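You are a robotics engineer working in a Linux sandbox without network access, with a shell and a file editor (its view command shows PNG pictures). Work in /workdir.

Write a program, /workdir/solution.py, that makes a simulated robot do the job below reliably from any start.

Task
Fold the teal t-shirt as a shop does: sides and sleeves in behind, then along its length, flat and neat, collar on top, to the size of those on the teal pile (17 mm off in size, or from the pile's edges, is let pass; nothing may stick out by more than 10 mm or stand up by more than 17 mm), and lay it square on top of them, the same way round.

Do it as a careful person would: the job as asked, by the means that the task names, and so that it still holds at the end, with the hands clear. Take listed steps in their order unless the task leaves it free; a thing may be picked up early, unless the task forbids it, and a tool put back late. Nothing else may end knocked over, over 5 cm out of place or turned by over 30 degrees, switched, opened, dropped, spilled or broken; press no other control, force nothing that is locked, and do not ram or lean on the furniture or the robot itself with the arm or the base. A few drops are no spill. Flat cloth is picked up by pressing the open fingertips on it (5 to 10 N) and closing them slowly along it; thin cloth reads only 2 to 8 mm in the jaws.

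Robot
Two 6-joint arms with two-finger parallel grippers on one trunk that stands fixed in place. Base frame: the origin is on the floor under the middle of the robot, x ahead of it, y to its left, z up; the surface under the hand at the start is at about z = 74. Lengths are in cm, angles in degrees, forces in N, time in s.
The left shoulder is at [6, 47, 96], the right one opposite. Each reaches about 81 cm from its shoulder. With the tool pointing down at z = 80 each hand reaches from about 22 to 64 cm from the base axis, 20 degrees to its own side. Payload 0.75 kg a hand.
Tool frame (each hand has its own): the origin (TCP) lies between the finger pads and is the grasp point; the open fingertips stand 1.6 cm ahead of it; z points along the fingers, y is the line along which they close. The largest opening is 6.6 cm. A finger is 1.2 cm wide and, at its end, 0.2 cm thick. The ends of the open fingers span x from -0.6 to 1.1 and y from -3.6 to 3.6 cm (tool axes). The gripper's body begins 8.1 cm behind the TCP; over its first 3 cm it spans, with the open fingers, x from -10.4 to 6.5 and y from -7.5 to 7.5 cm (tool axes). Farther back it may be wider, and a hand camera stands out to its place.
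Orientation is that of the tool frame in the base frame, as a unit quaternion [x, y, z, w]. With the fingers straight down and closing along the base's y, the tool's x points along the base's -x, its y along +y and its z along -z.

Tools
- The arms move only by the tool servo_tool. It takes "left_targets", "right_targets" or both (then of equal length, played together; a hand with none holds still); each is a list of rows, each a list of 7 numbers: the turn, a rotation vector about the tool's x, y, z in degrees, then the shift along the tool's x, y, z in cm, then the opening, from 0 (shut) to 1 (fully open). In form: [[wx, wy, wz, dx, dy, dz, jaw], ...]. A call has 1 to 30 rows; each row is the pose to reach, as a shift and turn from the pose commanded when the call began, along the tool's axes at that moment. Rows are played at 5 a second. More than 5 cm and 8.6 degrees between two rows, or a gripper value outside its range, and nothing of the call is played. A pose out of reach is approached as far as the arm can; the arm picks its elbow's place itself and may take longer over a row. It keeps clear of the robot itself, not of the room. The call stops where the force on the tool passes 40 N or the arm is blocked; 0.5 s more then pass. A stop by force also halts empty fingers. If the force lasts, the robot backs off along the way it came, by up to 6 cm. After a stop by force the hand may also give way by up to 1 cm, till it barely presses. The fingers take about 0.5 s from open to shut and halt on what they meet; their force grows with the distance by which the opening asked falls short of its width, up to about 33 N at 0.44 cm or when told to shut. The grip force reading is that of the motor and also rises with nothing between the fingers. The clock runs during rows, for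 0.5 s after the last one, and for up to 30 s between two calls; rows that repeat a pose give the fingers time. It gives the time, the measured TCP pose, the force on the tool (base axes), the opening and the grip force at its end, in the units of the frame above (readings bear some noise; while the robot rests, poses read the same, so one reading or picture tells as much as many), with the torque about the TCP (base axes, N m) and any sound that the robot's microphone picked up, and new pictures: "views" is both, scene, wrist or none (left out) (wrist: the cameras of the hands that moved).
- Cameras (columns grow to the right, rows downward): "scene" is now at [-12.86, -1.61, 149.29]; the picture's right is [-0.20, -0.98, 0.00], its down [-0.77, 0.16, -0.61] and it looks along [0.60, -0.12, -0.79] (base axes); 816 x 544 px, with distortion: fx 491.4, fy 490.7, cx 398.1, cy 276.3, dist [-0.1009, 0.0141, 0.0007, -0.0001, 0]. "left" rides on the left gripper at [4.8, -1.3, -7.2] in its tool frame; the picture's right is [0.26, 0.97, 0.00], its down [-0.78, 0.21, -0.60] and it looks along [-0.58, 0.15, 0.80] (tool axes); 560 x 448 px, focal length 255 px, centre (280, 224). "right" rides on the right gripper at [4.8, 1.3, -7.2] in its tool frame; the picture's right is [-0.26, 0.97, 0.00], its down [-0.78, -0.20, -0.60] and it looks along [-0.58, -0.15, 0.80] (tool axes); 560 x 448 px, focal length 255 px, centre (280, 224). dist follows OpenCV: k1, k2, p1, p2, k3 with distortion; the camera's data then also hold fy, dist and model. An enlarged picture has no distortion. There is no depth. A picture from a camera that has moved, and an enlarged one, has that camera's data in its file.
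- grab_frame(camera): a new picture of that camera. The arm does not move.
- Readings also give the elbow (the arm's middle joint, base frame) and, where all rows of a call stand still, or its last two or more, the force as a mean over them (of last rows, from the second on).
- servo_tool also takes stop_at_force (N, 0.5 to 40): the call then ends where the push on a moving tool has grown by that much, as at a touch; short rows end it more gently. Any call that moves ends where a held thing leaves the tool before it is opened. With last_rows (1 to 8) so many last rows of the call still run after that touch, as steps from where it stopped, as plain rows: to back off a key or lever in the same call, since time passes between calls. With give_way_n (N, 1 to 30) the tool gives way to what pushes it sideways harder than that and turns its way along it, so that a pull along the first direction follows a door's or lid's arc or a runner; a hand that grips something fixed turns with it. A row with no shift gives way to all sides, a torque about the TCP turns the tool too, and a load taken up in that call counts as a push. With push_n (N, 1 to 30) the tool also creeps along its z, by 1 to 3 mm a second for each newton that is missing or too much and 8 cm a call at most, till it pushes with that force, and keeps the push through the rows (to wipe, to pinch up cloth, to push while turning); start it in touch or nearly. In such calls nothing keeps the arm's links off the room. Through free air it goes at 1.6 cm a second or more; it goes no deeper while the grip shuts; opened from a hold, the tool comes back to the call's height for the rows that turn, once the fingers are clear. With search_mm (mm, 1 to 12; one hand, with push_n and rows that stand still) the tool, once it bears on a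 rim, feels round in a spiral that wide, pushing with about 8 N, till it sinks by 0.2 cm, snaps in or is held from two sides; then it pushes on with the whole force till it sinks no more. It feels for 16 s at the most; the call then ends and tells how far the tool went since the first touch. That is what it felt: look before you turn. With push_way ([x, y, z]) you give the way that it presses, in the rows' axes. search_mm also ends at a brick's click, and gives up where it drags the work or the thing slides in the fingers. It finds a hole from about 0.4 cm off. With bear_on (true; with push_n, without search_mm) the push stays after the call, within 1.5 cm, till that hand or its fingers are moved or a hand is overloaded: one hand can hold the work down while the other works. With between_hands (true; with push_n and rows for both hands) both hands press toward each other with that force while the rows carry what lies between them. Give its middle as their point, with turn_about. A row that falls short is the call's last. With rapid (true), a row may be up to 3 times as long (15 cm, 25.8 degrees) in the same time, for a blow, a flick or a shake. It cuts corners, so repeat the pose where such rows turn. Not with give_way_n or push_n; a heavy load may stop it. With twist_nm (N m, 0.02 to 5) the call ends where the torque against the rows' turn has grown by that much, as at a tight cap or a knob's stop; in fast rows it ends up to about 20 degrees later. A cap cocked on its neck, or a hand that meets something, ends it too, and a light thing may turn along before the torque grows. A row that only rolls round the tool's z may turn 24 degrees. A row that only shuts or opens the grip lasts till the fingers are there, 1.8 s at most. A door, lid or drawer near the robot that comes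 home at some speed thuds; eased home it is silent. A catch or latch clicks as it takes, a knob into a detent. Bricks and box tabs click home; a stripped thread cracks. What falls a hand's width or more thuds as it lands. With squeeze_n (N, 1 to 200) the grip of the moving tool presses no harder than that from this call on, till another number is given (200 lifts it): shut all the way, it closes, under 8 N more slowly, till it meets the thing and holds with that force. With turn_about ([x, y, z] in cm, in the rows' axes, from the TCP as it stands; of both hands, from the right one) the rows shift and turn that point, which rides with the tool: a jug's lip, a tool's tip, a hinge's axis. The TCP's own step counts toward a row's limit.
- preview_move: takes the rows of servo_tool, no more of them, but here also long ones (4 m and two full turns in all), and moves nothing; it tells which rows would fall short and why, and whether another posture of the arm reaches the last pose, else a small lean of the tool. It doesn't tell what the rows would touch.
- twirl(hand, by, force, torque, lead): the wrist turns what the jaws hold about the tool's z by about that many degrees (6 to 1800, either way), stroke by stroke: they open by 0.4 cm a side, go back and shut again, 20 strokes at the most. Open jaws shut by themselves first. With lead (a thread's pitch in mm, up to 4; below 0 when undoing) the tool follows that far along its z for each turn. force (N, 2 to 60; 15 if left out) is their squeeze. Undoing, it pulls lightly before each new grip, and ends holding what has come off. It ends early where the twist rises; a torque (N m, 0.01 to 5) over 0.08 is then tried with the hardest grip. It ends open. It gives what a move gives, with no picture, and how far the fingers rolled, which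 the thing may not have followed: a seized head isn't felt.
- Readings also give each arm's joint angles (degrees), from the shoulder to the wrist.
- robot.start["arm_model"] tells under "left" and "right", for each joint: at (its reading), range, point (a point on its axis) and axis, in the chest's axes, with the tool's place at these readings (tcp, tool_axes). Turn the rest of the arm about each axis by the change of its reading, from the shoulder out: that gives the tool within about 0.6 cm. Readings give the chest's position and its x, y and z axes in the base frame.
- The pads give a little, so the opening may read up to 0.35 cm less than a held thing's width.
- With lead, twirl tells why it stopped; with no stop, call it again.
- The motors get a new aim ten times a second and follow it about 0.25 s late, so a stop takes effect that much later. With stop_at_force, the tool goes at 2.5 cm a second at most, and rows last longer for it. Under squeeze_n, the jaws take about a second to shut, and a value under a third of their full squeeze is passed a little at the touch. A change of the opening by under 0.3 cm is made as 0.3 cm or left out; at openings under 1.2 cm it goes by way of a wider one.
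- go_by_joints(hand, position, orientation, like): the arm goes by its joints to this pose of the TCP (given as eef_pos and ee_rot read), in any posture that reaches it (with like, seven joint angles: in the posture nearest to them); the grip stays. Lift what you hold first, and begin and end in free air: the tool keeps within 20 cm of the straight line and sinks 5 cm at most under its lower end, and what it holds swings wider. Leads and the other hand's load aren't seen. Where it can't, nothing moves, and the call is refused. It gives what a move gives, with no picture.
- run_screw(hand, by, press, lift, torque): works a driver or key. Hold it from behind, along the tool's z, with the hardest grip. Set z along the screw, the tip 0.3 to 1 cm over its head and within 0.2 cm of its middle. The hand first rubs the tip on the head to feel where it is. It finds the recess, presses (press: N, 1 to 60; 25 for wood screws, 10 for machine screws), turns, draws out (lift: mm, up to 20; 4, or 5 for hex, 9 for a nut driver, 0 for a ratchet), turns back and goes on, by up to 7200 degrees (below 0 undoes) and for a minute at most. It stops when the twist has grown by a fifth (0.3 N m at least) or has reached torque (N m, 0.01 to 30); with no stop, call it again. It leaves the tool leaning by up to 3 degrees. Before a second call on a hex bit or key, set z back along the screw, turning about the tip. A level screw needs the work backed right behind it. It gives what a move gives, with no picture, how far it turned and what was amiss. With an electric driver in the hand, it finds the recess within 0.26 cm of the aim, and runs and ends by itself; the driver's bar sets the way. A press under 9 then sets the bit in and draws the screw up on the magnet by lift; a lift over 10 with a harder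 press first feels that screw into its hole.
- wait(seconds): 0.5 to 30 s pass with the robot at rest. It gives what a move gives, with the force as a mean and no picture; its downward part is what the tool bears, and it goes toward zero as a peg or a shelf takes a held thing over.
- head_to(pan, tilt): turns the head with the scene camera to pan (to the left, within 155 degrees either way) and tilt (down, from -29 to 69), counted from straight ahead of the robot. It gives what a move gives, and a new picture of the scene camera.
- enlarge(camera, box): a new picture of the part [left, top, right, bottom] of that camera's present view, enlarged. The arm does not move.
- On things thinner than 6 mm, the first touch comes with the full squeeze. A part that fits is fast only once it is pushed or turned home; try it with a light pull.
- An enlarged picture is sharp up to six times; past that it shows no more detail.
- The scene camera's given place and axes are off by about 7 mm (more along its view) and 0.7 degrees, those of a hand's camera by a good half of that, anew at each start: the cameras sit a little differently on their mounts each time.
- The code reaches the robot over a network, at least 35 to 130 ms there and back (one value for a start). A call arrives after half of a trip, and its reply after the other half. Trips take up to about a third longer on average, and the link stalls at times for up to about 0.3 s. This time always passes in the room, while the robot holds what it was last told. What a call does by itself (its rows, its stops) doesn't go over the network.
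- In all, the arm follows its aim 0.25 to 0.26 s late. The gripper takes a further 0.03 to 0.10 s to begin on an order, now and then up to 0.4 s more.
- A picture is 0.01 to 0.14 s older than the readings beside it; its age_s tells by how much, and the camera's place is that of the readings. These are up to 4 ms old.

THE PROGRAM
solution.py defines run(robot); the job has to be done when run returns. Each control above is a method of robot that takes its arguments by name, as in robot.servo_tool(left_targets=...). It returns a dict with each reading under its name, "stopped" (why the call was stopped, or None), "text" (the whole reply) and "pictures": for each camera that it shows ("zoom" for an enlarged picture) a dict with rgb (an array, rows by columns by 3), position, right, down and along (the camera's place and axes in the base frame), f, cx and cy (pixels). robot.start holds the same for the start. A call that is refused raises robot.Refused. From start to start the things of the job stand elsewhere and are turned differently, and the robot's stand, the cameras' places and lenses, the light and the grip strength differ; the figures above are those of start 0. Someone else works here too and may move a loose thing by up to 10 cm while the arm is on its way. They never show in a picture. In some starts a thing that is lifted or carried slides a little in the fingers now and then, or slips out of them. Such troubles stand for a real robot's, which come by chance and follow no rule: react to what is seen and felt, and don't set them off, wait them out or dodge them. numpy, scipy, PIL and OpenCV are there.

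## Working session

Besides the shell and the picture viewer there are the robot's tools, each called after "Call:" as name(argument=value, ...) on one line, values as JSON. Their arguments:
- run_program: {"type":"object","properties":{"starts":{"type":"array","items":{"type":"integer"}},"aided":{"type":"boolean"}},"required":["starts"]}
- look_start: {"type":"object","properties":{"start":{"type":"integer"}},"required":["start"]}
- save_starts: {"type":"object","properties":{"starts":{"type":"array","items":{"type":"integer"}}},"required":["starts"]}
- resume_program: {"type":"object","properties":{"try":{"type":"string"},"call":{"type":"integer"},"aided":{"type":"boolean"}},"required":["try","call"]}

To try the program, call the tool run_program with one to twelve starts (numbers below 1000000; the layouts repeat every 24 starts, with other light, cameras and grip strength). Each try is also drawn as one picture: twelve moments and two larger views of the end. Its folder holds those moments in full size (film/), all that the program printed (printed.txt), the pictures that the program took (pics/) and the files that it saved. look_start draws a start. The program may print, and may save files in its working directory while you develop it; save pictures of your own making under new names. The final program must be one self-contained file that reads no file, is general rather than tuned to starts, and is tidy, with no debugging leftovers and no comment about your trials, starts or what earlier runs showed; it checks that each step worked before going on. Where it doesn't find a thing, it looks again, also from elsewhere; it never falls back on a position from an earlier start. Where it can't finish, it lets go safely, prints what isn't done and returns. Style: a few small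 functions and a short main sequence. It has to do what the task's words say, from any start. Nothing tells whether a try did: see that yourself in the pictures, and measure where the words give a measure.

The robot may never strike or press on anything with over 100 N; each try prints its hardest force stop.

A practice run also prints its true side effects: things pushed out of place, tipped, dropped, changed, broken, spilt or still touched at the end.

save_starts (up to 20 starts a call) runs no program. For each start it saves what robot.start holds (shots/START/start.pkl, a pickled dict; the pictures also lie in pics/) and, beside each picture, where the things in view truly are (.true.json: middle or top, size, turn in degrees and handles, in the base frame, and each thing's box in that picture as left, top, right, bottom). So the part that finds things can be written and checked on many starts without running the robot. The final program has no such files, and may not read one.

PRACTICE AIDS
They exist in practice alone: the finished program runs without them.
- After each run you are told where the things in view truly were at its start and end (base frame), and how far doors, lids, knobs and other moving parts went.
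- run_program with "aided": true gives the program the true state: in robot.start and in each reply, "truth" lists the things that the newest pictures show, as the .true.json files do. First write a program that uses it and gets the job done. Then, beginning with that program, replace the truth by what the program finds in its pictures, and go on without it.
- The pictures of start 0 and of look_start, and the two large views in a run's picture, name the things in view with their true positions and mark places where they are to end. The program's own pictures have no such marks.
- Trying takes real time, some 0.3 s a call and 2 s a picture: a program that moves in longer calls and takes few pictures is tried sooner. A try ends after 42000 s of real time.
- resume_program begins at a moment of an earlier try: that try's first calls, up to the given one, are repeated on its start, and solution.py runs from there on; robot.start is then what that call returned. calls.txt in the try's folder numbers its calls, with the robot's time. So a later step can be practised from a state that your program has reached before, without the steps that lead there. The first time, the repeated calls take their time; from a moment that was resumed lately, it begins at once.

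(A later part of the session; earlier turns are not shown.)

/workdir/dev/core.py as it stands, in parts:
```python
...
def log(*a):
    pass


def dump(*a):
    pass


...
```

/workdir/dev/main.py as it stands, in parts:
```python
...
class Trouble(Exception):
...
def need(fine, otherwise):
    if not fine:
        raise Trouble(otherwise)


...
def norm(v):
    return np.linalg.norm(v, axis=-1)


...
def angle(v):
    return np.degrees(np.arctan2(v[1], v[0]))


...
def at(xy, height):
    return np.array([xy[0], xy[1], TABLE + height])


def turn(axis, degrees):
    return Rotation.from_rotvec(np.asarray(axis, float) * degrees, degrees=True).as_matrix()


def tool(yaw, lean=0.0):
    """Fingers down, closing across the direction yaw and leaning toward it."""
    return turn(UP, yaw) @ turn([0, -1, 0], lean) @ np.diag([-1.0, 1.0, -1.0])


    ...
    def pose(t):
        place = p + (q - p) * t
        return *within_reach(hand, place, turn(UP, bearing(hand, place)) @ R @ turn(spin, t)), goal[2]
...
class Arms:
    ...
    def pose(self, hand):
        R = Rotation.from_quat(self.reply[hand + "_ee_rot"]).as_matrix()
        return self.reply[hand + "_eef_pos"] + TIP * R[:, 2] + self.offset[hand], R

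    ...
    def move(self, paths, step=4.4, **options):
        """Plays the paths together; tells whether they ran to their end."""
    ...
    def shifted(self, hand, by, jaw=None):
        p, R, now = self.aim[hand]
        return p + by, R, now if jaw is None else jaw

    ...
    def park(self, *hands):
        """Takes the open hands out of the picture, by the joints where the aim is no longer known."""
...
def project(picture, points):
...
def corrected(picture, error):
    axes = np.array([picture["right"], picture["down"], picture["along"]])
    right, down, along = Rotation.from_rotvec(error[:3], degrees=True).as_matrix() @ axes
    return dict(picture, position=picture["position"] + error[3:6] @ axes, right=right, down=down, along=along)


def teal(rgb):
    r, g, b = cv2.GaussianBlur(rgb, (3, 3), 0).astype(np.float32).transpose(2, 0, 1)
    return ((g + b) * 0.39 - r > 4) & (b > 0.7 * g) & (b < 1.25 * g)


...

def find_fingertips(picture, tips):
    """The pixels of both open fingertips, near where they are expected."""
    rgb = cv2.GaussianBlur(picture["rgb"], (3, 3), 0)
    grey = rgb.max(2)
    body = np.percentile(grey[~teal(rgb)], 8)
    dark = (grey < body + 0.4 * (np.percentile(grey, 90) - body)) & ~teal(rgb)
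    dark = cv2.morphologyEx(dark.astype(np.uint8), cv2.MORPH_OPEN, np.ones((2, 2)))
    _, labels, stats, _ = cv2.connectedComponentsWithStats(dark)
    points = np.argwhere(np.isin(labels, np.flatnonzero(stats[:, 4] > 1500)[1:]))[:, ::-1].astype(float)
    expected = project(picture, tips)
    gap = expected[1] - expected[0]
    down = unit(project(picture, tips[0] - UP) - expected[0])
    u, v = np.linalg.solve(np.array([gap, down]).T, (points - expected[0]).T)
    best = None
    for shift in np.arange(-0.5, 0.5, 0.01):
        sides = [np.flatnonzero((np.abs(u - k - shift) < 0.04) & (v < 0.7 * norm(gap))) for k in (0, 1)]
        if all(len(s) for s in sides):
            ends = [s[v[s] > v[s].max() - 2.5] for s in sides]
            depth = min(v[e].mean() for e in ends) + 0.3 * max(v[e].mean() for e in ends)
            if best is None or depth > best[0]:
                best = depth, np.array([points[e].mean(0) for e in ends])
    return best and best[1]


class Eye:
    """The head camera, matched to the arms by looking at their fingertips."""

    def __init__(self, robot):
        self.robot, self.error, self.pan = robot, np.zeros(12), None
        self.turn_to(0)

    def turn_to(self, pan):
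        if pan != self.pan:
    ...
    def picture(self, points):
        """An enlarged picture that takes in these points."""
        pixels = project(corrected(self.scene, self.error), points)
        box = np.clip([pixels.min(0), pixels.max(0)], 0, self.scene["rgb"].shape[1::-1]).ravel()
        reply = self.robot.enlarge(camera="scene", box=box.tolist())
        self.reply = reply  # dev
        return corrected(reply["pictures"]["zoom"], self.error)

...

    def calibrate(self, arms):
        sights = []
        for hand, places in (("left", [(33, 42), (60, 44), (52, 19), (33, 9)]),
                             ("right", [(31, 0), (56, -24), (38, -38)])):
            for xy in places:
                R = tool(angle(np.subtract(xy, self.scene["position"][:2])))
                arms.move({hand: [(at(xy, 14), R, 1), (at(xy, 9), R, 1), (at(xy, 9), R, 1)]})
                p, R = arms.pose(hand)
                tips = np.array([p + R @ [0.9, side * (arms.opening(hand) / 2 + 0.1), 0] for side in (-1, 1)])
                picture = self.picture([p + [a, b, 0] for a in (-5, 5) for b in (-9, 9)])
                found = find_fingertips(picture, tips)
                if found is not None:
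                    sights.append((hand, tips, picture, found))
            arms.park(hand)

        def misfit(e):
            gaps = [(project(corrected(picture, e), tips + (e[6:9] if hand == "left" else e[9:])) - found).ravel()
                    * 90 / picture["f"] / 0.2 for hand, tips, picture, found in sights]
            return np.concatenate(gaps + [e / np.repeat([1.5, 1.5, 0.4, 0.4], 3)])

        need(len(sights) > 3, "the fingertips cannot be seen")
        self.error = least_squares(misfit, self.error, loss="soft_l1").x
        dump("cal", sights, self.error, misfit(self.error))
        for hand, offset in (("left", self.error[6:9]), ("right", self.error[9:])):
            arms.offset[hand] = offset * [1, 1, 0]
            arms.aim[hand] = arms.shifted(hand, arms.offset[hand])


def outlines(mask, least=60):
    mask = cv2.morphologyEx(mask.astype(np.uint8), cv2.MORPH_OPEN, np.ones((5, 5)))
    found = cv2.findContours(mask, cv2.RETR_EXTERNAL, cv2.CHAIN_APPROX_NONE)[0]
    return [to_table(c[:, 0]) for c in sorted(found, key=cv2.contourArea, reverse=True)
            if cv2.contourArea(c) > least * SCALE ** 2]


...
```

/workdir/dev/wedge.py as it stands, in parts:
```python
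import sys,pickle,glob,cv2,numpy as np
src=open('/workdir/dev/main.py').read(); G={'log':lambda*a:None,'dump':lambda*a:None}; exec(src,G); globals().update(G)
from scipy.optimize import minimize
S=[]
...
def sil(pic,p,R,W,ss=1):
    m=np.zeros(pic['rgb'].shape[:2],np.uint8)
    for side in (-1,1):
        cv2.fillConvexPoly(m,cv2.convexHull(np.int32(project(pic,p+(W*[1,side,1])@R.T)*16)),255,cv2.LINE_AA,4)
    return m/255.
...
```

View /workdir/tmp/a.jpg

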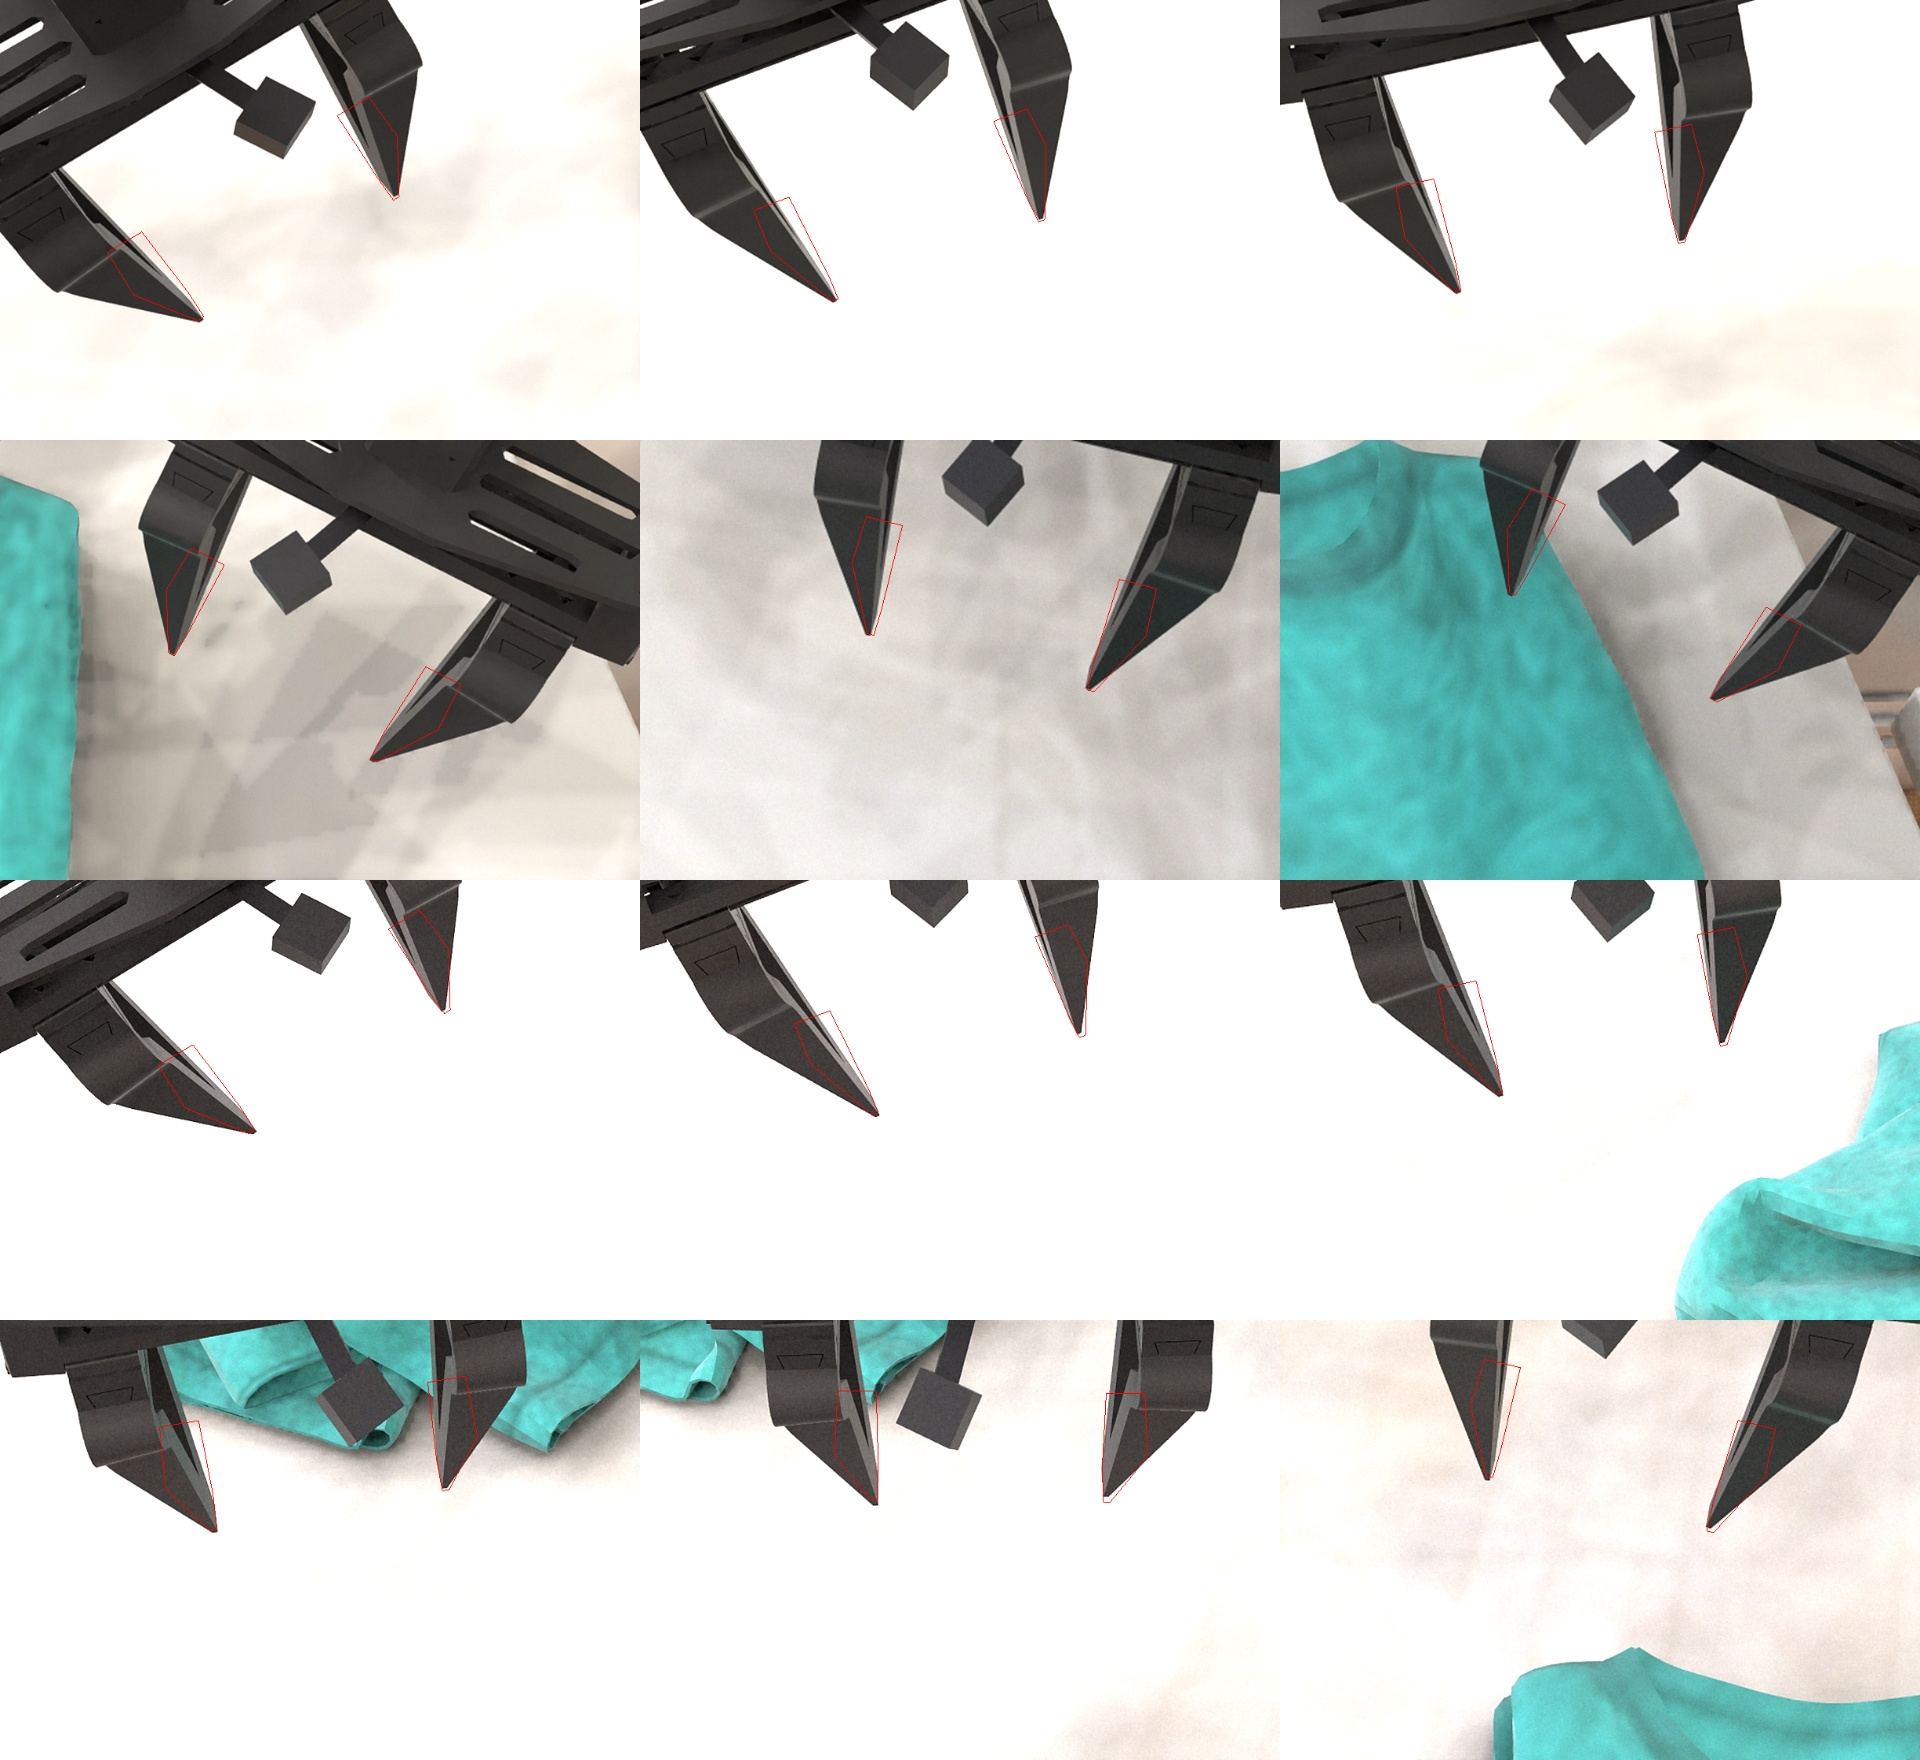

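```bash
cd /workdir; cat > dev/wedge2.py <<'E'
exec(open('/workdir/dev/wedge.py').read().split("if __name__")[0])
good=[S[k] for k in (0,1,2,6,19,20,35,36,37,40,41,28,29,30,33,34)]
def W2(v): return np.array([(0.9,3.33,0),(0.9,3.47,0)]+[(x,y,-2.5) for x in v[:2] for y in v[2:4]])
D=[]
for d,i,hand,p,R,pic,found,tips in good:
    g=pic['rgb'].max(2); e=project(pic,tips); yy,xx=np.mgrid[:g.shape[0],:g.shape[1]]
    near=np.minimum(np.hypot(xx-found[0,0],yy-found[0,1]),np.hypot(xx-found[1,0],yy-found[1,1]))<75
    sh=(found-e).mean(0); D.append((dict(pic,cx=pic['cx']+sh[0],cy=pic['cy']+sh[1]),p,R,near,g<np.percentile(g[near],3)*.6+np.percentile(g[near],70)*.4))
def cost(v): return sum(np.abs(sil(pic,p,R,W2(v))-dark)[near].sum() for pic,p,R,near,dark in D)/len(D)
r=minimize(cost,[-0.7,1.3,3.6,4.8],method='Nelder-Mead',options=dict(maxfev=200,initial_simplex=np.array([-0.7,1.3,3.6,4.8])+np.vstack([np.zeros(4),np.eye(4)*.4]))); print(r.x,r.fun)
E
python3 dev/wedge2.py
```

```text
[-0.48057718  1.32781116  3.36686833  4.55192012] 805.3549019607843
```

```bash
cd /workdir; cat > dev/wedge3.py <<'E'
exec(open('/workdir/dev/wedge.py').read().split("if __name__")[0])
FINGER = np.array([(0.9, 3.35, 0), (0.9, 3.45, 0)] + [(x, y, -5) for x in (-1.8, 1.8) for y in (3.35, 5.7)])
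def find_fingers(picture, p, R):
    """By how many pixels the open fingers show off the place where they are expected, and how clearly."""
    light = np.log(picture["rgb"].max(2) + np.float32(10))
    shape, near = np.zeros((2, *light.shape), np.uint8)
    for side in (-1, 1):
        corners = np.int32(project(picture, p + (FINGER * [1, side, 1]) @ R.T).round())
        cv2.fillConvexPoly(shape, cv2.convexHull(corners), 1)
        cv2.circle(near, corners[0], int(picture["f"] / 60), 1, -1)
    near &= cv2.dilate(shape, np.ones((19, 19)))
    x, y, w, h = cv2.boundingRect(near)
    kernel = np.float32((near > shape) / np.sum(near > shape) - (near & shape) / np.sum(near & shape))
    _, contrast, _, (u, v) = cv2.minMaxLoc(cv2.matchTemplate(light, kernel[y:y + h, x:x + w], cv2.TM_CCORR))
    return np.array([u - x, v - y]), contrast
import collections
by=collections.defaultdict(list)
for d,i,hand,p,R,pic,found,tips in S:
    sh,c=find_fingers(pic,p,R); by[d].append((hand,p+0.9*R[:,0],pic,project(pic,p+0.9*R[:,0])+sh,c,(sh-(found-project(pic,tips)).mean(0))*90/pic['f']))
for d,sights in by.items():
    def misfit(e):
        gaps=[(project(corrected(pic,e),tip+(e[6:9] if hand=='left' else e[9:]))-found)*90/pic['f']/0.15 for hand,tip,pic,found,_,_ in sights]
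        return np.concatenate(gaps+[e/np.repeat([1.5,1.5,0.4,0.4],3)])
    e=least_squares(misfit,np.zeros(12),loss='soft_l1').x
    print(d,np.round(e,1),'max res %.2f'%(abs(misfit(e)[:-12]).max()*.15),'contrast',np.round([s[4] for s in sights],2)); print('     vs old',np.round([s[5] for s in sights],1).tolist())
E
python3 dev/wedge3.py
```

```text
62 [-0.1  0.1  0.1  1.2 -0.8  0.1  0.   0.3  0.1 -0.1 -0.2 -0.1] max res 0.10 contrast [1.12 1.32 1.22 0.76 0.63 1.18 0.91]
     vs old [[-0.0, 0.0], [-0.0, 0.0], [-0.0, 0.0], [-0.3, -2.3], [-1.8, -2.3], [0.0, 0.0], [0.0, 0.0]]
63 [ 0.9  0.3  0.2  0.9  0.5  0.1  0.1 -0.1 -0.  -0.1  0.1  0. ] max res 0.14 contrast [1.13 1.37 1.23 0.95 0.79 1.   0.89]
     vs old [[0.0, -0.0], [-1.2, -6.5], [-0.0, -0.0], [-0.0, -0.0], [-0.2, 0.1], [1.1, -3.0], [-0.1, -0.1]]
64 [ 0.2  0.9 -0.7  0.5 -0.  -0.7  0.   0.3 -0.  -0.  -0.2  0. ] max res 0.66 contrast [0.9  1.11 0.94 0.54 0.66 1.06 0.85]
     vs old [[-0.2, 0.2], [-0.2, 0.0], [-0.2, 0.1], [-2.5, -2.3], [5.5, -2.9], [-0.1, -0.0], [-0.1, -0.0]]
65 [ 0.4 -0.6  0.1 -2.3 -0.4  1.1 -0.2 -0.2 -0.1  0.1  0.1  0.1] max res 0.28 contrast [0.8  1.04 1.01 0.52 0.76 1.02 0.86]
     vs old [[-0.0, 0.2], [-0.1, 0.1], [-0.1, 0.2], [-0.3, -0.3], [-0.1, 0.2], [-0.1, 0.0], [-0.2, 0.0]]
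66 [-0.   0.6 -0.4  0.2  0.5  0.1  0.1 -0.3  0.  -0.1  0.3  0. ] max res 0.12 contrast [1.04 1.16 1.16 0.48 0.72 1.   0.92]
     vs old [[0.0, -0.1], [0.0, -0.1], [0.0, -0.0], [2.3, -2.2], [0.1, 0.2], [0.0, 0.0], [0.0, 0.0]]
67 [ 0.7 -0.2 -0.  -0.3  0.4 -0.9 -0.1  0.5 -0.   0.2 -0.6 -0. ] max res 0.14 contrast [1.1  1.14 1.09 0.93 0.86 1.   0.85]
     vs old [[-0.2, -0.0], [-0.1, 0.0], [-0.1, -0.0], [-0.1, 0.0], [-0.1, 0.0], [-0.1, -0.1], [-0.1, -0.0]]
68 [-0.1  1.  -1.   1.9  0.6 -0.6  0.3  0.2  0.1 -0.2 -0.1 -0.1] max res 1.53 contrast [0.94 0.99 0.93 0.74 0.67 0.82 0.47]
     vs old [[-0.2, 0.1], [-0.2, -0.0], [-0.2, 0.0], [-2.2, -0.9], [-2.5, 0.0], [-0.2, 0.1], [-0.3, -0.0]]
69 [-0.2  1.3 -0.7  0.8  0.3  0.   0.1  0.2  0.1 -0.1 -0.1 -0.1] max res 0.20 contrast [1.04 1.13 1.08 0.76 0.65 1.15 0.84]
     vs old [[0.1, -0.0], [0.1, 0.0], [0.0, 0.0], [0.1, 0.0], [-2.4, -1.4], [0.0, 0.0], [-0.1, 0.1]]
70 [ 0.2  0.3 -0.  -0.1  0.6 -0.2  0.  -0.2 -0.   0.   0.2  0.1] max res 0.08 contrast [1.18 1.3  1.23 0.81 0.75 1.04 0.94]
     vs old [[-0.0, -0.1], [-0.0, -0.1], [-0.0, -0.1], [-0.3, -3.2], [3.2, -4.8], [-0.1, -0.0], [-0.1, -0.0]]
71 [-0.5 -0.3 -0.4  0.1 -1.2 -1.7 -0.1  0.3 -0.   0.1 -0.3 -0.1] max res 0.08 contrast [1.06 0.99 0.93 0.69 0.51 0.95 0.77]
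     vs old [[-0.0, -0.0], [-0.1, -0.0], [-0.1, -0.0], [-2.6, -1.1], [0.6, -0.1], [0.0, -0.1], [1.2, -1.4]]
73 [ 0.8  0.1 -0.1  0.6 -0.5  0.8 -0.   0.3  0.  -0.  -0.2  0. ] max res 0.03 contrast [1.06 1.12 1.12 0.76 0.57 0.97 0.8 ]
     vs old [[-0.1, 0.1], [-0.1, 0.1], [-0.2, 0.1], [-5.0, -1.3], [-3.7, -4.5], [0.0, 0.1], [-0.1, 0.1]]
74 [-0.1  1.  -0.5  1.  -0.7 -0.5  0.2 -0.1  0.  -0.2  0.1 -0.1] max res 0.12 contrast [1.13 1.29 1.17 0.64 0.49 0.91 0.86]
     vs old [[0.1, -0.1], [-0.0, -0.1], [0.0, -0.1], [-2.6, -2.9], [0.4, -0.2], [-0.1, 0.0], [-0.1, -0.0]]
```

```bash
cd /workdir; for L in 'np.minimum(np.log(V + 10), np.log(2.0*np.percentile(V,8) + 25))' 'np.minimum(np.log(V + 10), np.log(1.6*np.percentile(V,8) + 25))' 'np.log(np.maximum(V,150*teal(picture["rgb"]))+10).astype(np.float32)'; do sed "s|light = np.log(picture\[\"rgb\"\].max(2) + np.float32(10))|V=np.float32(picture['rgb'].max(2)); light = np.float32($L)|" dev/wedge3.py > tmp/w.py; echo "$L"; python3 tmp/w.py | grep -v "vs old"; done
```

```text
np.minimum(np.log(V + 10), np.log(2.0*np.percentile(V,8) + 25))
62 [-0.1  0.   0.   1.2 -0.8  0.1  0.   0.3  0.1 -0.1 -0.2 -0.1] max res 0.11 contrast [0.43 0.51 0.52 0.39 0.4  0.59 0.56]
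63 [ 0.8  0.2  0.2  0.9  0.6  0.1  0.1 -0.   0.  -0.1  0.1  0. ] max res 0.12 contrast [0.58 1.37 1.08 0.59 0.42 0.79 0.53]
64 [-1.1  0.9 -0.1  0.6  2.  -0.3 -0.1  0.4 -0.   0.2 -0.3  0.1] max res 3.15 contrast [0.35 0.44 0.43 0.33 0.47 0.67 0.62]
65 [ 0.2 -0.6  0.1 -2.2 -0.1  1.3 -0.2 -0.2  0.   0.2  0.1  0. ] max res 0.29 contrast [0.39 0.46 0.49 0.34 0.44 0.67 0.56]
66 [-0.1  0.7 -0.4  0.2  0.5  0.2  0.1 -0.3  0.  -0.1  0.3  0. ] max res 0.14 contrast [0.51 0.59 0.63 0.39 0.39 0.63 0.55]
67 [ 0.7 -0.2 -0.  -0.4  0.4 -0.9 -0.1  0.5 -0.   0.2 -0.6 -0. ] max res 0.13 contrast [0.53 0.59 0.7  0.54 0.56 0.99 0.62]
68 [-5.   0.8  1.4  2.   8.3  0.2 -0.3  0.6 -0.3  0.5 -0.3  0.4] max res 1.54 contrast [0.32 0.29 0.36 0.35 0.29 0.45 0.4 ]
69 [-0.1  1.3 -0.6  0.9  0.1  0.   0.1  0.2  0.1 -0.1 -0.1 -0.1] max res 0.19 contrast [0.41 0.45 0.45 0.38 0.42 0.59 0.61]
70 [ 0.2  0.2  0.  -0.2  0.6 -0.2  0.  -0.2 -0.   0.   0.2  0.1] max res 0.07 contrast [0.55 0.57 0.58 0.56 0.49 0.69 0.56]
71 [-1.5 -0.6 -0.1 -0.3  0.4 -1.  -0.1  0.2  0.   0.2 -0.2 -0.1] max res 4.58 contrast [0.27 0.25 0.31 0.32 0.3  0.55 0.52]
73 [ 0.7  0.2 -0.1  0.6 -0.4  0.8 -0.   0.3  0.  -0.  -0.2 -0. ] max res 0.04 contrast [0.47 0.53 0.55 0.47 0.47 0.67 0.53]
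74 [-0.6  1.2 -0.2  1.2  0.  -0.   0.1 -0.2 -0.1 -0.   0.3  0.1] max res 6.93 contrast [0.48 0.53 0.55 0.49 0.27 0.55 0.54]
np.minimum(np.log(V + 10), np.log(1.6*np.percentile(V,8) + 25))
62 [-0.1  0.1  0.   1.3 -0.8  0.1  0.   0.3  0.1 -0.1 -0.2 -0.1] max res 0.13 contrast [0.32 0.39 0.4  0.28 0.28 0.46 0.42]
63 [ 0.8  0.2  0.2  0.9  0.6  0.1  0.1 -0.   0.  -0.1  0.1  0. ] max res 0.12 contrast [0.45 1.37 0.92 0.44 0.29 0.64 0.41]
64 [-8.9 -0.3 -0.8 -1.6 13.4  1.8  0.2 -0.5  2.7 -0.2  0.3 -0.4] max res 1.75 contrast [0.31 0.33 0.32 0.26 0.34 0.52 0.47]
65 [-8.4 -0.5 -0.2 -2.1 12.6  2.6  0.2 -0.2  2.4 -0.2  0.1 -0.3] max res 1.67 contrast [0.32 0.36 0.4  0.25 0.33 0.54 0.44]
66 [-0.1  0.7 -0.4  0.2  0.5  0.1  0.1 -0.2 -0.  -0.1  0.3  0. ] max res 0.12 contrast [0.4  0.46 0.5  0.3  0.28 0.49 0.41]
67 [ 0.7 -0.2 -0.1 -0.4  0.4 -0.9 -0.1  0.5 -0.   0.2 -0.6 -0. ] max res 0.14 contrast [0.41 0.46 0.56 0.4  0.43 0.83 0.49]
68 [ 1.4 -0.3  3.   0.8 -0.   1.4 -0.4  0.  -0.5  0.3  0.   0.8] max res 2.77 contrast [0.27 0.24 0.28 0.28 0.28 0.35 0.31]
69 [-0.2  1.3 -0.7  0.8  0.3 -0.   0.2  0.2  0.1 -0.1 -0.1 -0.1] max res 2.89 contrast [0.31 0.35 0.34 0.32 0.3  0.45 0.46]
70 [ 0.2  0.2  0.  -0.2  0.6 -0.2  0.  -0.2 -0.   0.   0.2  0.1] max res 0.07 contrast [0.44 0.44 0.45 0.43 0.35 0.55 0.43]
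71 [ 0.5 -1.8 -0.4  0.3  0.5  1.4  1.2  1.   0.4 -3.4 -0.7 -0.3] max res 8.49 contrast [0.23 0.22 0.23 0.24 0.22 0.42 0.38]
73 [ 0.8  0.2 -0.1  0.6 -0.4  0.9 -0.   0.3  0.  -0.  -0.2  0. ] max res 0.04 contrast [0.36 0.42 0.44 0.35 0.36 0.55 0.41]
74 [-0.6  1.2 -0.2  1.2  0.  -0.   0.1 -0.2 -0.1 -0.   0.3  0.1] max res 6.93 contrast [0.36 0.4  0.42 0.36 0.27 0.43 0.4 ]
np.log(np.maximum(V,150*teal(picture["rgb"]))+10).astype(np.float32)
62 [-0.1  0.1  0.   1.3 -0.7  0.1  0.1  0.3  0.1 -0.1 -0.2 -0.1] max res 0.14 contrast [1.12 1.32 1.22 1.   0.99 1.18 0.91]
63 [ 0.9  0.3  0.2  0.9  0.5  0.1  0.1 -0.1 -0.  -0.1  0.1  0. ] max res 0.14 contrast [1.13 1.37 1.23 0.95 0.79 1.   0.89]
64 [-0.5 -0.3 -0.6 -1.7  1.   0.4 -0.1 -0.4  0.   0.1  0.3  0. ] max res 0.17 contrast [0.9  1.11 0.94 0.65 0.84 1.06 1.05]
65 [ 0.4 -0.6  0.1 -2.3 -0.4  1.2 -0.2 -0.2 -0.1  0.1  0.1  0.1] max res 0.28 contrast [0.8  1.04 1.01 0.73 0.76 1.02 0.86]
66 [-0.   0.6 -0.4  0.2  0.5  0.1  0.1 -0.3  0.  -0.1  0.3  0. ] max res 0.12 contrast [1.04 1.16 1.16 0.64 0.72 1.   0.92]
67 [ 0.7 -0.2 -0.1 -0.3  0.4 -0.9 -0.1  0.5 -0.   0.2 -0.6 -0. ] max res 0.12 contrast [1.1  1.14 1.09 0.93 0.86 1.   0.95]
68 [-0.1  1.  -0.9  1.8  0.6 -0.6  0.3  0.2  0.1 -0.2 -0.1 -0.1] max res 1.55 contrast [0.94 0.99 0.93 0.74 0.67 0.82 0.74]
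69 [-0.3  1.3 -0.7  0.9  0.3  0.   0.1  0.2  0.1 -0.1 -0.2 -0.1] max res 0.21 contrast [1.04 1.13 1.08 0.89 0.93 1.15 1.13]
70 [ 0.2  0.3 -0.  -0.1  0.6 -0.2  0.  -0.2 -0.   0.   0.2  0. ] max res 0.08 contrast [1.18 1.3  1.23 0.99 0.9  1.1  0.94]
71 [-0.5 -0.3 -0.4  0.1 -1.2 -1.8 -0.   0.4 -0.   0.1 -0.3 -0.1] max res 0.08 contrast [1.06 0.99 0.93 0.81 0.55 0.95 0.77]
73 [ 0.8  0.2 -0.1  0.6 -0.5  0.7 -0.   0.3  0.  -0.  -0.2  0. ] max res 0.04 contrast [1.06 1.12 1.12 0.94 1.07 0.97 0.8 ]
74 [-0.1  1.1 -0.5  1.  -0.7 -0.5  0.2 -0.  -0.  -0.2  0.1 -0.1] max res 0.12 contrast [1.13 1.29 1.17 0.76 0.52 0.91 0.86]
```

```bash
cd /workdir; cat >> tmp/w.py <<'E'
rows=[]
for d in ('68','64','65','71','74'):
    row=[]
    for hand,tip,pic,found,c,_ in by[d][3:6]:
        im=np.uint8(np.clip(pic['rgb'][...,::-1]*1.3,0,255)).copy(); cv2.circle(im,tuple(np.int32(found)),8,(0,0,255),2); row.append(cv2.resize(im,(600,380)))
    rows.append(np.hstack(row))
cv2.imwrite('/workdir/tmp/a.jpg',np.vstack(rows))
E
python3 tmp/w.py > /dev/null
```

```text
(no output)
```

View /workdir/tmp/a.jpg

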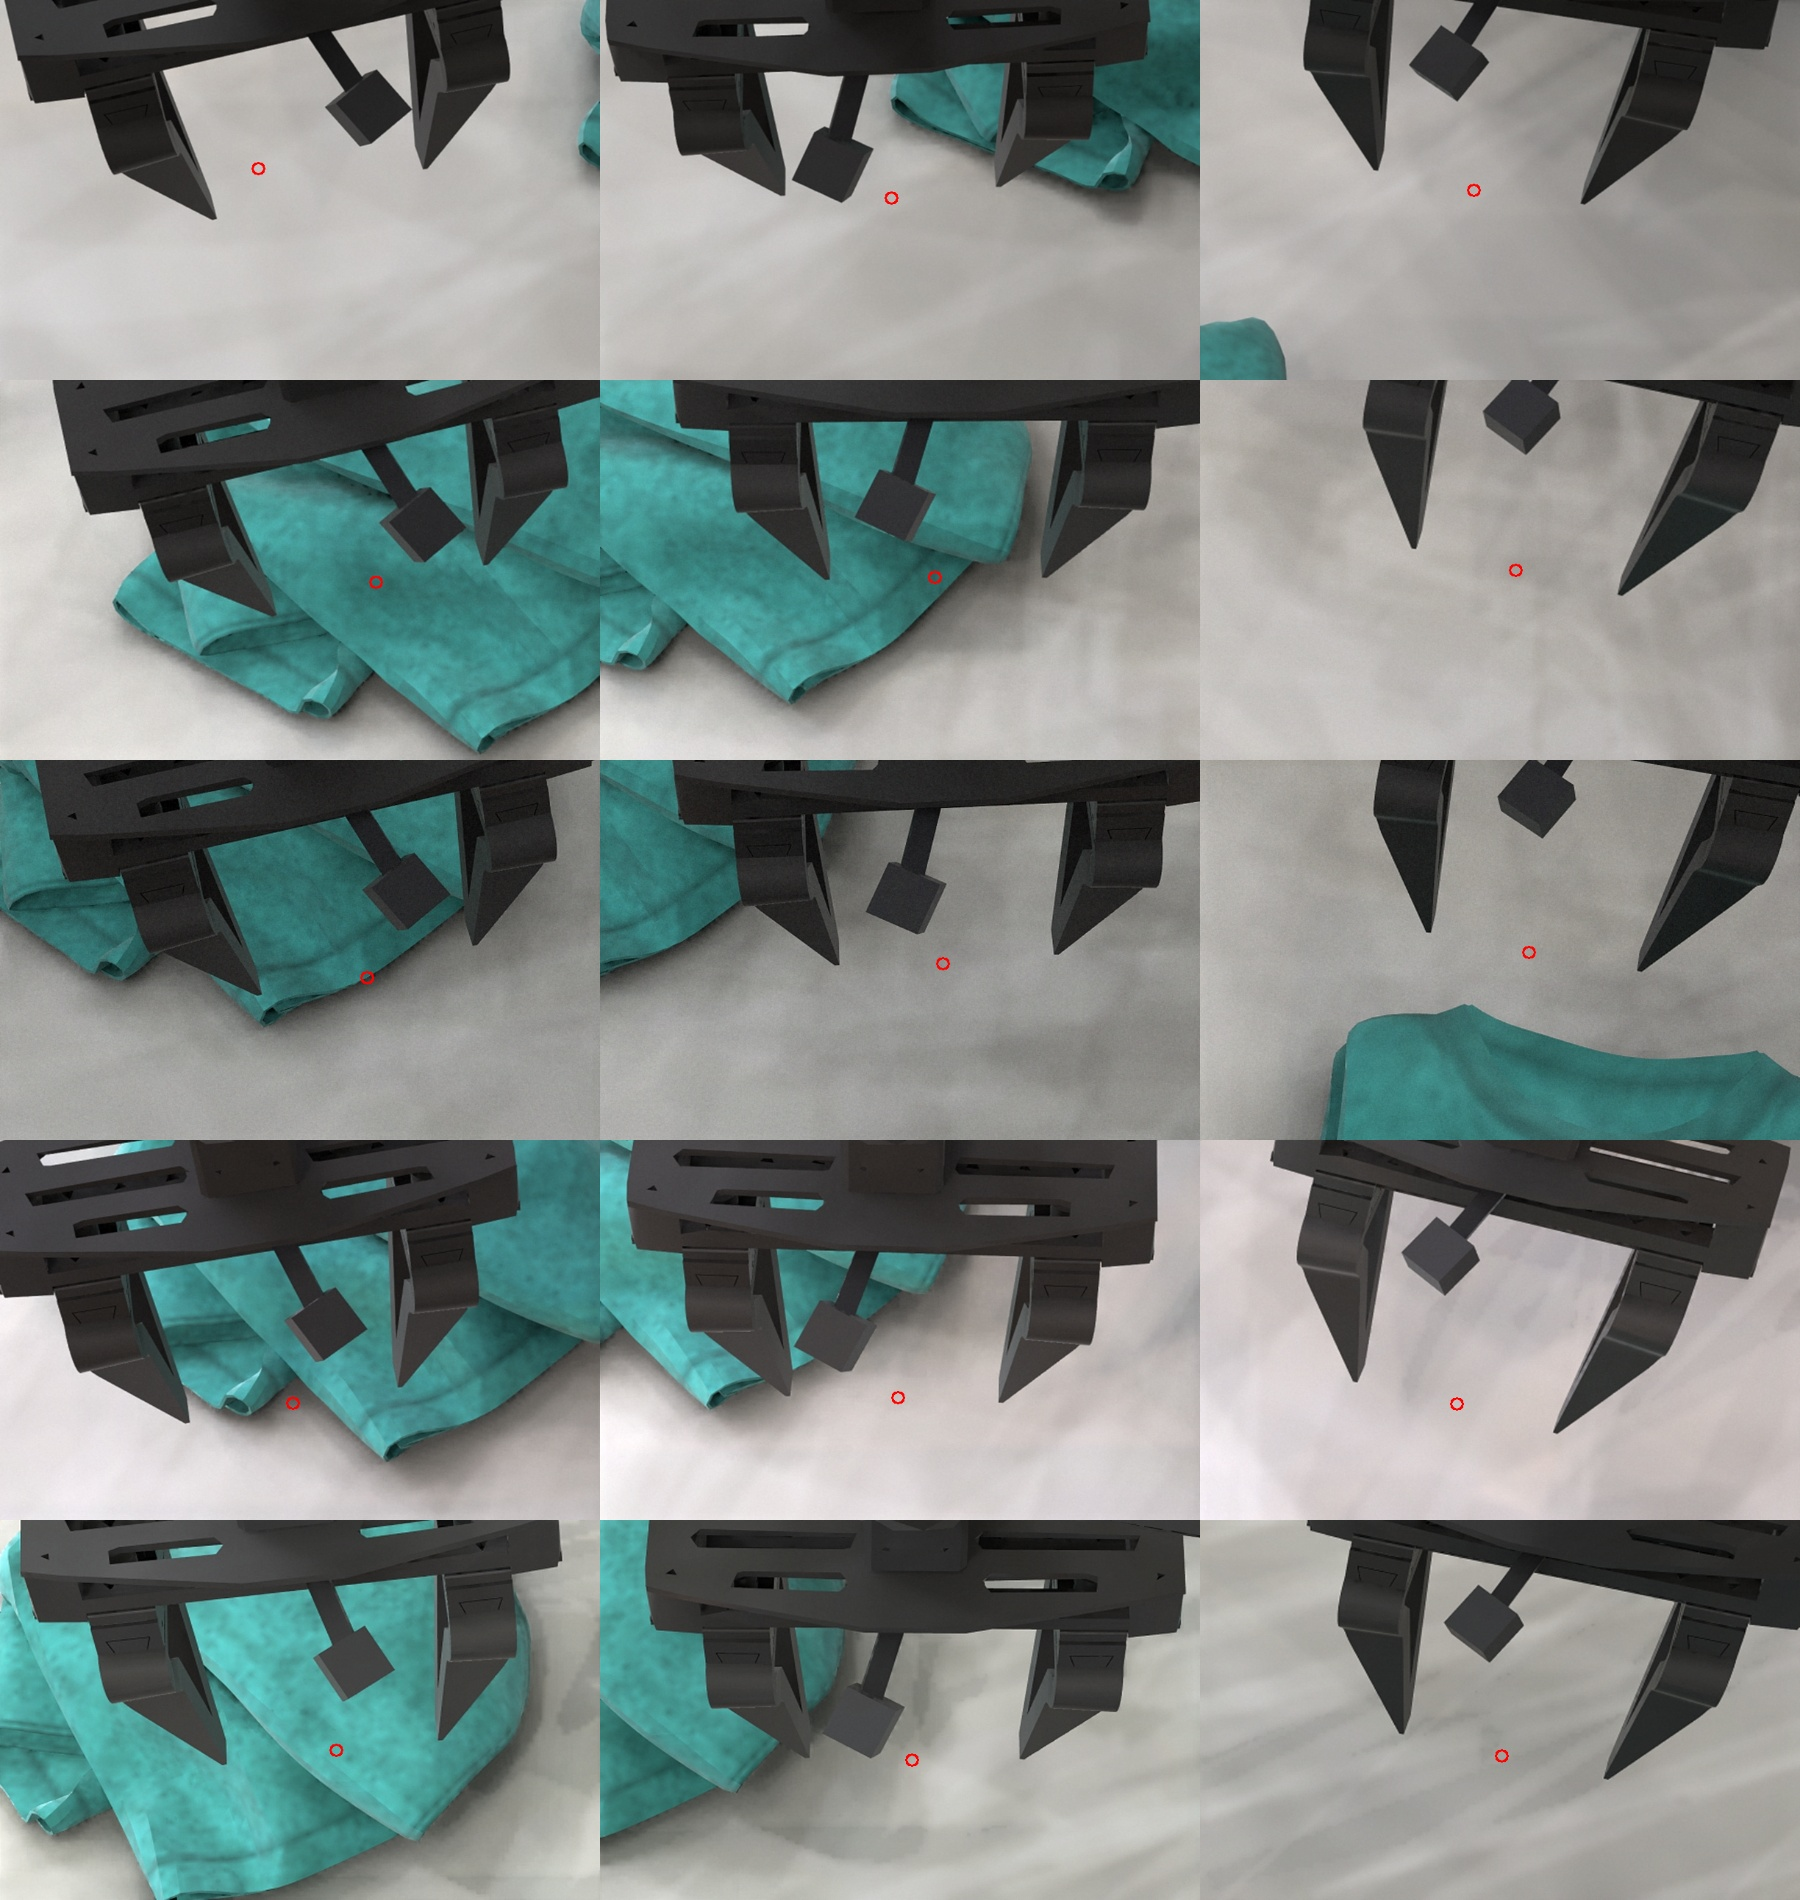

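```bash
cd /workdir; python3 - <<'E'
s=open('dev/main.py').read()
a=s.index('def find_fingertips'); b=s.index('class Eye:')
s=s[:a]+'''FINGER = np.array([(0, 3.35, 0), (0, 3.45, 0)] + [(x, y, -5) for x in (-2.7, 0.9) for y in (3.35, 5.7)])


def find_fingers(picture, middle, R):
    """How clearly the two dark wedges of the open fingers show, and the pixel half way between their tips."""
    light = np.log(np.maximum(picture["rgb"].max(2), 150 * teal(picture["rgb"])) + 10, dtype=np.float32)
    shape, near = np.zeros((2, *light.shape), np.uint8)
    for side in (-1, 1):
        corners = np.int32(project(picture, middle + (FINGER * [1, side, 1]) @ R.T).round())
        cv2.fillConvexPoly(shape, cv2.convexHull(corners), 1)
        cv2.circle(near, corners[0], int(picture["f"] / 60), 1, -1)
    near &= cv2.dilate(shape, np.ones((19, 19)))
    x, y, w, h = cv2.boundingRect(near)
    kernel = np.float32((near > shape) / np.sum(near > shape) - (near & shape) / np.sum(near & shape))
    _, contrast, _, place = cv2.minMaxLoc(cv2.matchTemplate(light, kernel[y:y + h, x:x + w], cv2.TM_CCORR))
    return contrast, *(project(picture, middle) + place - [x, y])


'''+s[b:]
a=s.index('    def calibrate('); b=s.index('def outlines(')
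s=s[:a]+'''    def sight(self, arms, hand, xy):
        """Holds the fingertips over a place; gives where they are read to be, their picture and their pixel in it."""
        R = tool(angle(np.subtract(xy, self.scene["position"][:2])))
        arms.move({hand: [(at(xy, height), R, 1) for height in (15, 10, 10)]})
        p, R = arms.pose(hand)
        middle = p + 0.9 * R[:, 0]
        picture = self.picture([p + [a, b, c] for a in (-4, 4) for b in (-9, 9) for c in (0, 3)])
        _, *pixel = max(find_fingers(picture, middle, R @ turn([a, 0, c], 4)) for a in (-1, 0, 1) for c in (-1, 0, 1))
        return hand, middle, picture, pixel

    def calibrate(self, arms):
        """Finds by how much the camera and each hand are off their readings."""
        sights = []
        for hand, places in (("left", [(33, 42), (60, 44), (52, 19), (33, 20), (35, 7)]),
                             ("right", [(31, 0), (45, -9), (56, -24), (38, -38)])):
            sights += [self.sight(arms, hand, xy) for xy in places]
            arms.park(hand)

        def gaps(e):
            return np.array([(project(corrected(picture, e), middle + (e[6:9] if hand == "left" else e[9:])) - pixel)
                             * 90 / picture["f"] for hand, middle, picture, pixel in sights])

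        for loss in ("soft_l1", "cauchy"):
            self.error = least_squares(lambda e: np.append(gaps(e) / 0.15, e / np.repeat([0.9, 0.9, 0.4, 0.4], 3)),
                                       self.error, loss=loss, f_scale=1.5).x
        dump("cal", sights, self.error, gaps(self.error))
        log("cal", self.error, norm(gaps(self.error)))
        need(np.sum(norm(gaps(self.error)) < 0.6) > 5, "the fingertips cannot be made out")
        for hand, offset in (("left", self.error[6:9]), ("right", self.error[9:])):
            arms.offset[hand] = offset * [1, 1, 0]
            arms.aim[hand] = arms.shifted(hand, arms.offset[hand])


'''+s[b:]
open('dev/main.py','w').write(s)
E
cat > dev/wedge4.py <<'E'
exec(open('/workdir/dev/wedge.py').read().split("if __name__")[0])
import collections,time
by=collections.defaultdict(list); t=time.time()
for d,i,hand,p,R,pic,found,tips in S:
    m=p+0.9*R[:,0]; c,*px=max(find_fingers(pic,m,R@turn([a,0,c],4)) for a in (-1,0,1) for c in (-1,0,1)); by[d].append((hand,m,pic,px,c))
print((time.time()-t)/len(S))
for d,sights in by.items():
    def gaps(e): return np.array([(project(corrected(pic,e),tip+(e[6:9] if hand=='left' else e[9:]))-found)*90/pic['f'] for hand,tip,pic,found,_ in sights])
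    e=np.zeros(12)
    for loss in ("soft_l1", "cauchy"): e = least_squares(lambda e: np.append(gaps(e) / 0.15, e / np.repeat([0.9, 0.9, 0.4, 0.4], 3)), e, loss=loss, f_scale=1.5).x
    print(d,np.round(e,1),'res',norm(gaps(e)).round(2),'contrast',np.round([s[4] for s in sights],2))
    st=pickle.load(open(glob.glob(f'/workdir/runs/027_start{d}/*_start.pkl')[0],'rb'))
E
python3 dev/wedge4.py
```

```text
0.3643964160056341
62 [-0.2  0.   0.1  1.  -0.6  0.1  0.   0.3  0.  -0.1 -0.1 -0.1] res [0.14 0.11 0.04 0.11 0.02 0.03 0.02] contrast [1.12 1.32 1.22 1.   0.99 1.18 0.91]
63 [ 0.9  0.1  0.3  0.6  0.6  0.   0.2  0.  -0.  -0.1  0.1  0.1] res [0.04 0.08 0.04 0.07 0.05 0.09 0.13] contrast [1.13 1.37 1.23 0.95 0.89 1.08 0.98]
64 [-0.1 -0.2 -0.5 -1.5  0.4  0.4 -0.2 -0.6  0.1  0.2  0.2  0. ] res [0.27 0.08 0.06 0.25 0.05 0.11 0.15] contrast [1.18 1.2  1.15 0.94 0.84 1.06 1.05]
65 [ 0.3 -0.5  0.1 -2.1 -0.1  1.  -0.2 -0.2  0.   0.1  0.   0.1] res [0.32 0.1  0.04 0.29 0.04 0.05 0.08] contrast [1.08 1.27 1.26 0.87 0.92 1.1  0.97]
66 [-0.1  0.5 -0.4  0.1  0.5  0.1  0.  -0.3  0.   0.   0.3  0.1] res [0.04 0.04 0.02 0.05 0.11 0.12 0.12] contrast [1.06 1.18 1.16 0.67 0.9  1.   0.93]
67 [ 0.8 -0.2  0.  -0.4  0.3 -1.  -0.1  0.3  0.   0.3 -0.8 -0.1] res [0.06 0.05 0.08 0.01 0.14 0.04 0.12] contrast [1.13 1.21 1.17 0.94 0.97 1.03 0.95]
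68 [ 0.1  0.4 -0.6  0.6  0.3 -0.   0.1 -0.1 -0.  -0.   0.2  0.1] res [0.08 0.07 0.01 0.06 0.07 0.16 0.13] contrast [1.09 1.03 1.03 0.95 0.72 1.1  1.  ]
69 [-0.1  1.  -0.6  0.4  0.2  0.1  0.1  0.3  0.1 -0.1 -0.2 -0. ] res [0.25 0.21 0.02 0.22 0.01 0.01 0.02] contrast [1.18 1.34 1.21 0.94 0.93 1.15 1.13]
70 [ 0.3  0.3 -0.  -0.1  0.5 -0.2  0.1 -0.2 -0.   0.   0.2  0.1] res [0.06 0.08 0.03 0.05 0.09 0.09 0.01] contrast [1.18 1.3  1.23 0.99 0.9  1.1  0.94]
71 [-0.6 -0.3 -0.4  0.1 -1.  -1.7 -0.1  0.3 -0.1  0.1 -0.2 -0.1] res [0.09 0.08 0.04 0.08 0.12 0.07 0.04] contrast [1.06 1.03 0.97 0.83 0.58 0.95 0.78]
73 [ 0.7  0.  -0.1  0.4 -0.2  0.6 -0.   0.2  0.  -0.1 -0.1  0. ] res [0.01 0.04 0.02 0.06 0.07 0.05 0.02] contrast [1.19 1.2  1.19 1.07 1.07 1.03 0.89]
74 [-0.2  1.1 -0.4  1.  -0.7 -0.4  0.2  0.  -0.1 -0.3  0.1 -0. ] res [0.16 0.05 0.05 0.11 0.08 0.1  0.09] contrast [1.13 1.29 1.17 0.81 0.52 0.93 0.87]
```

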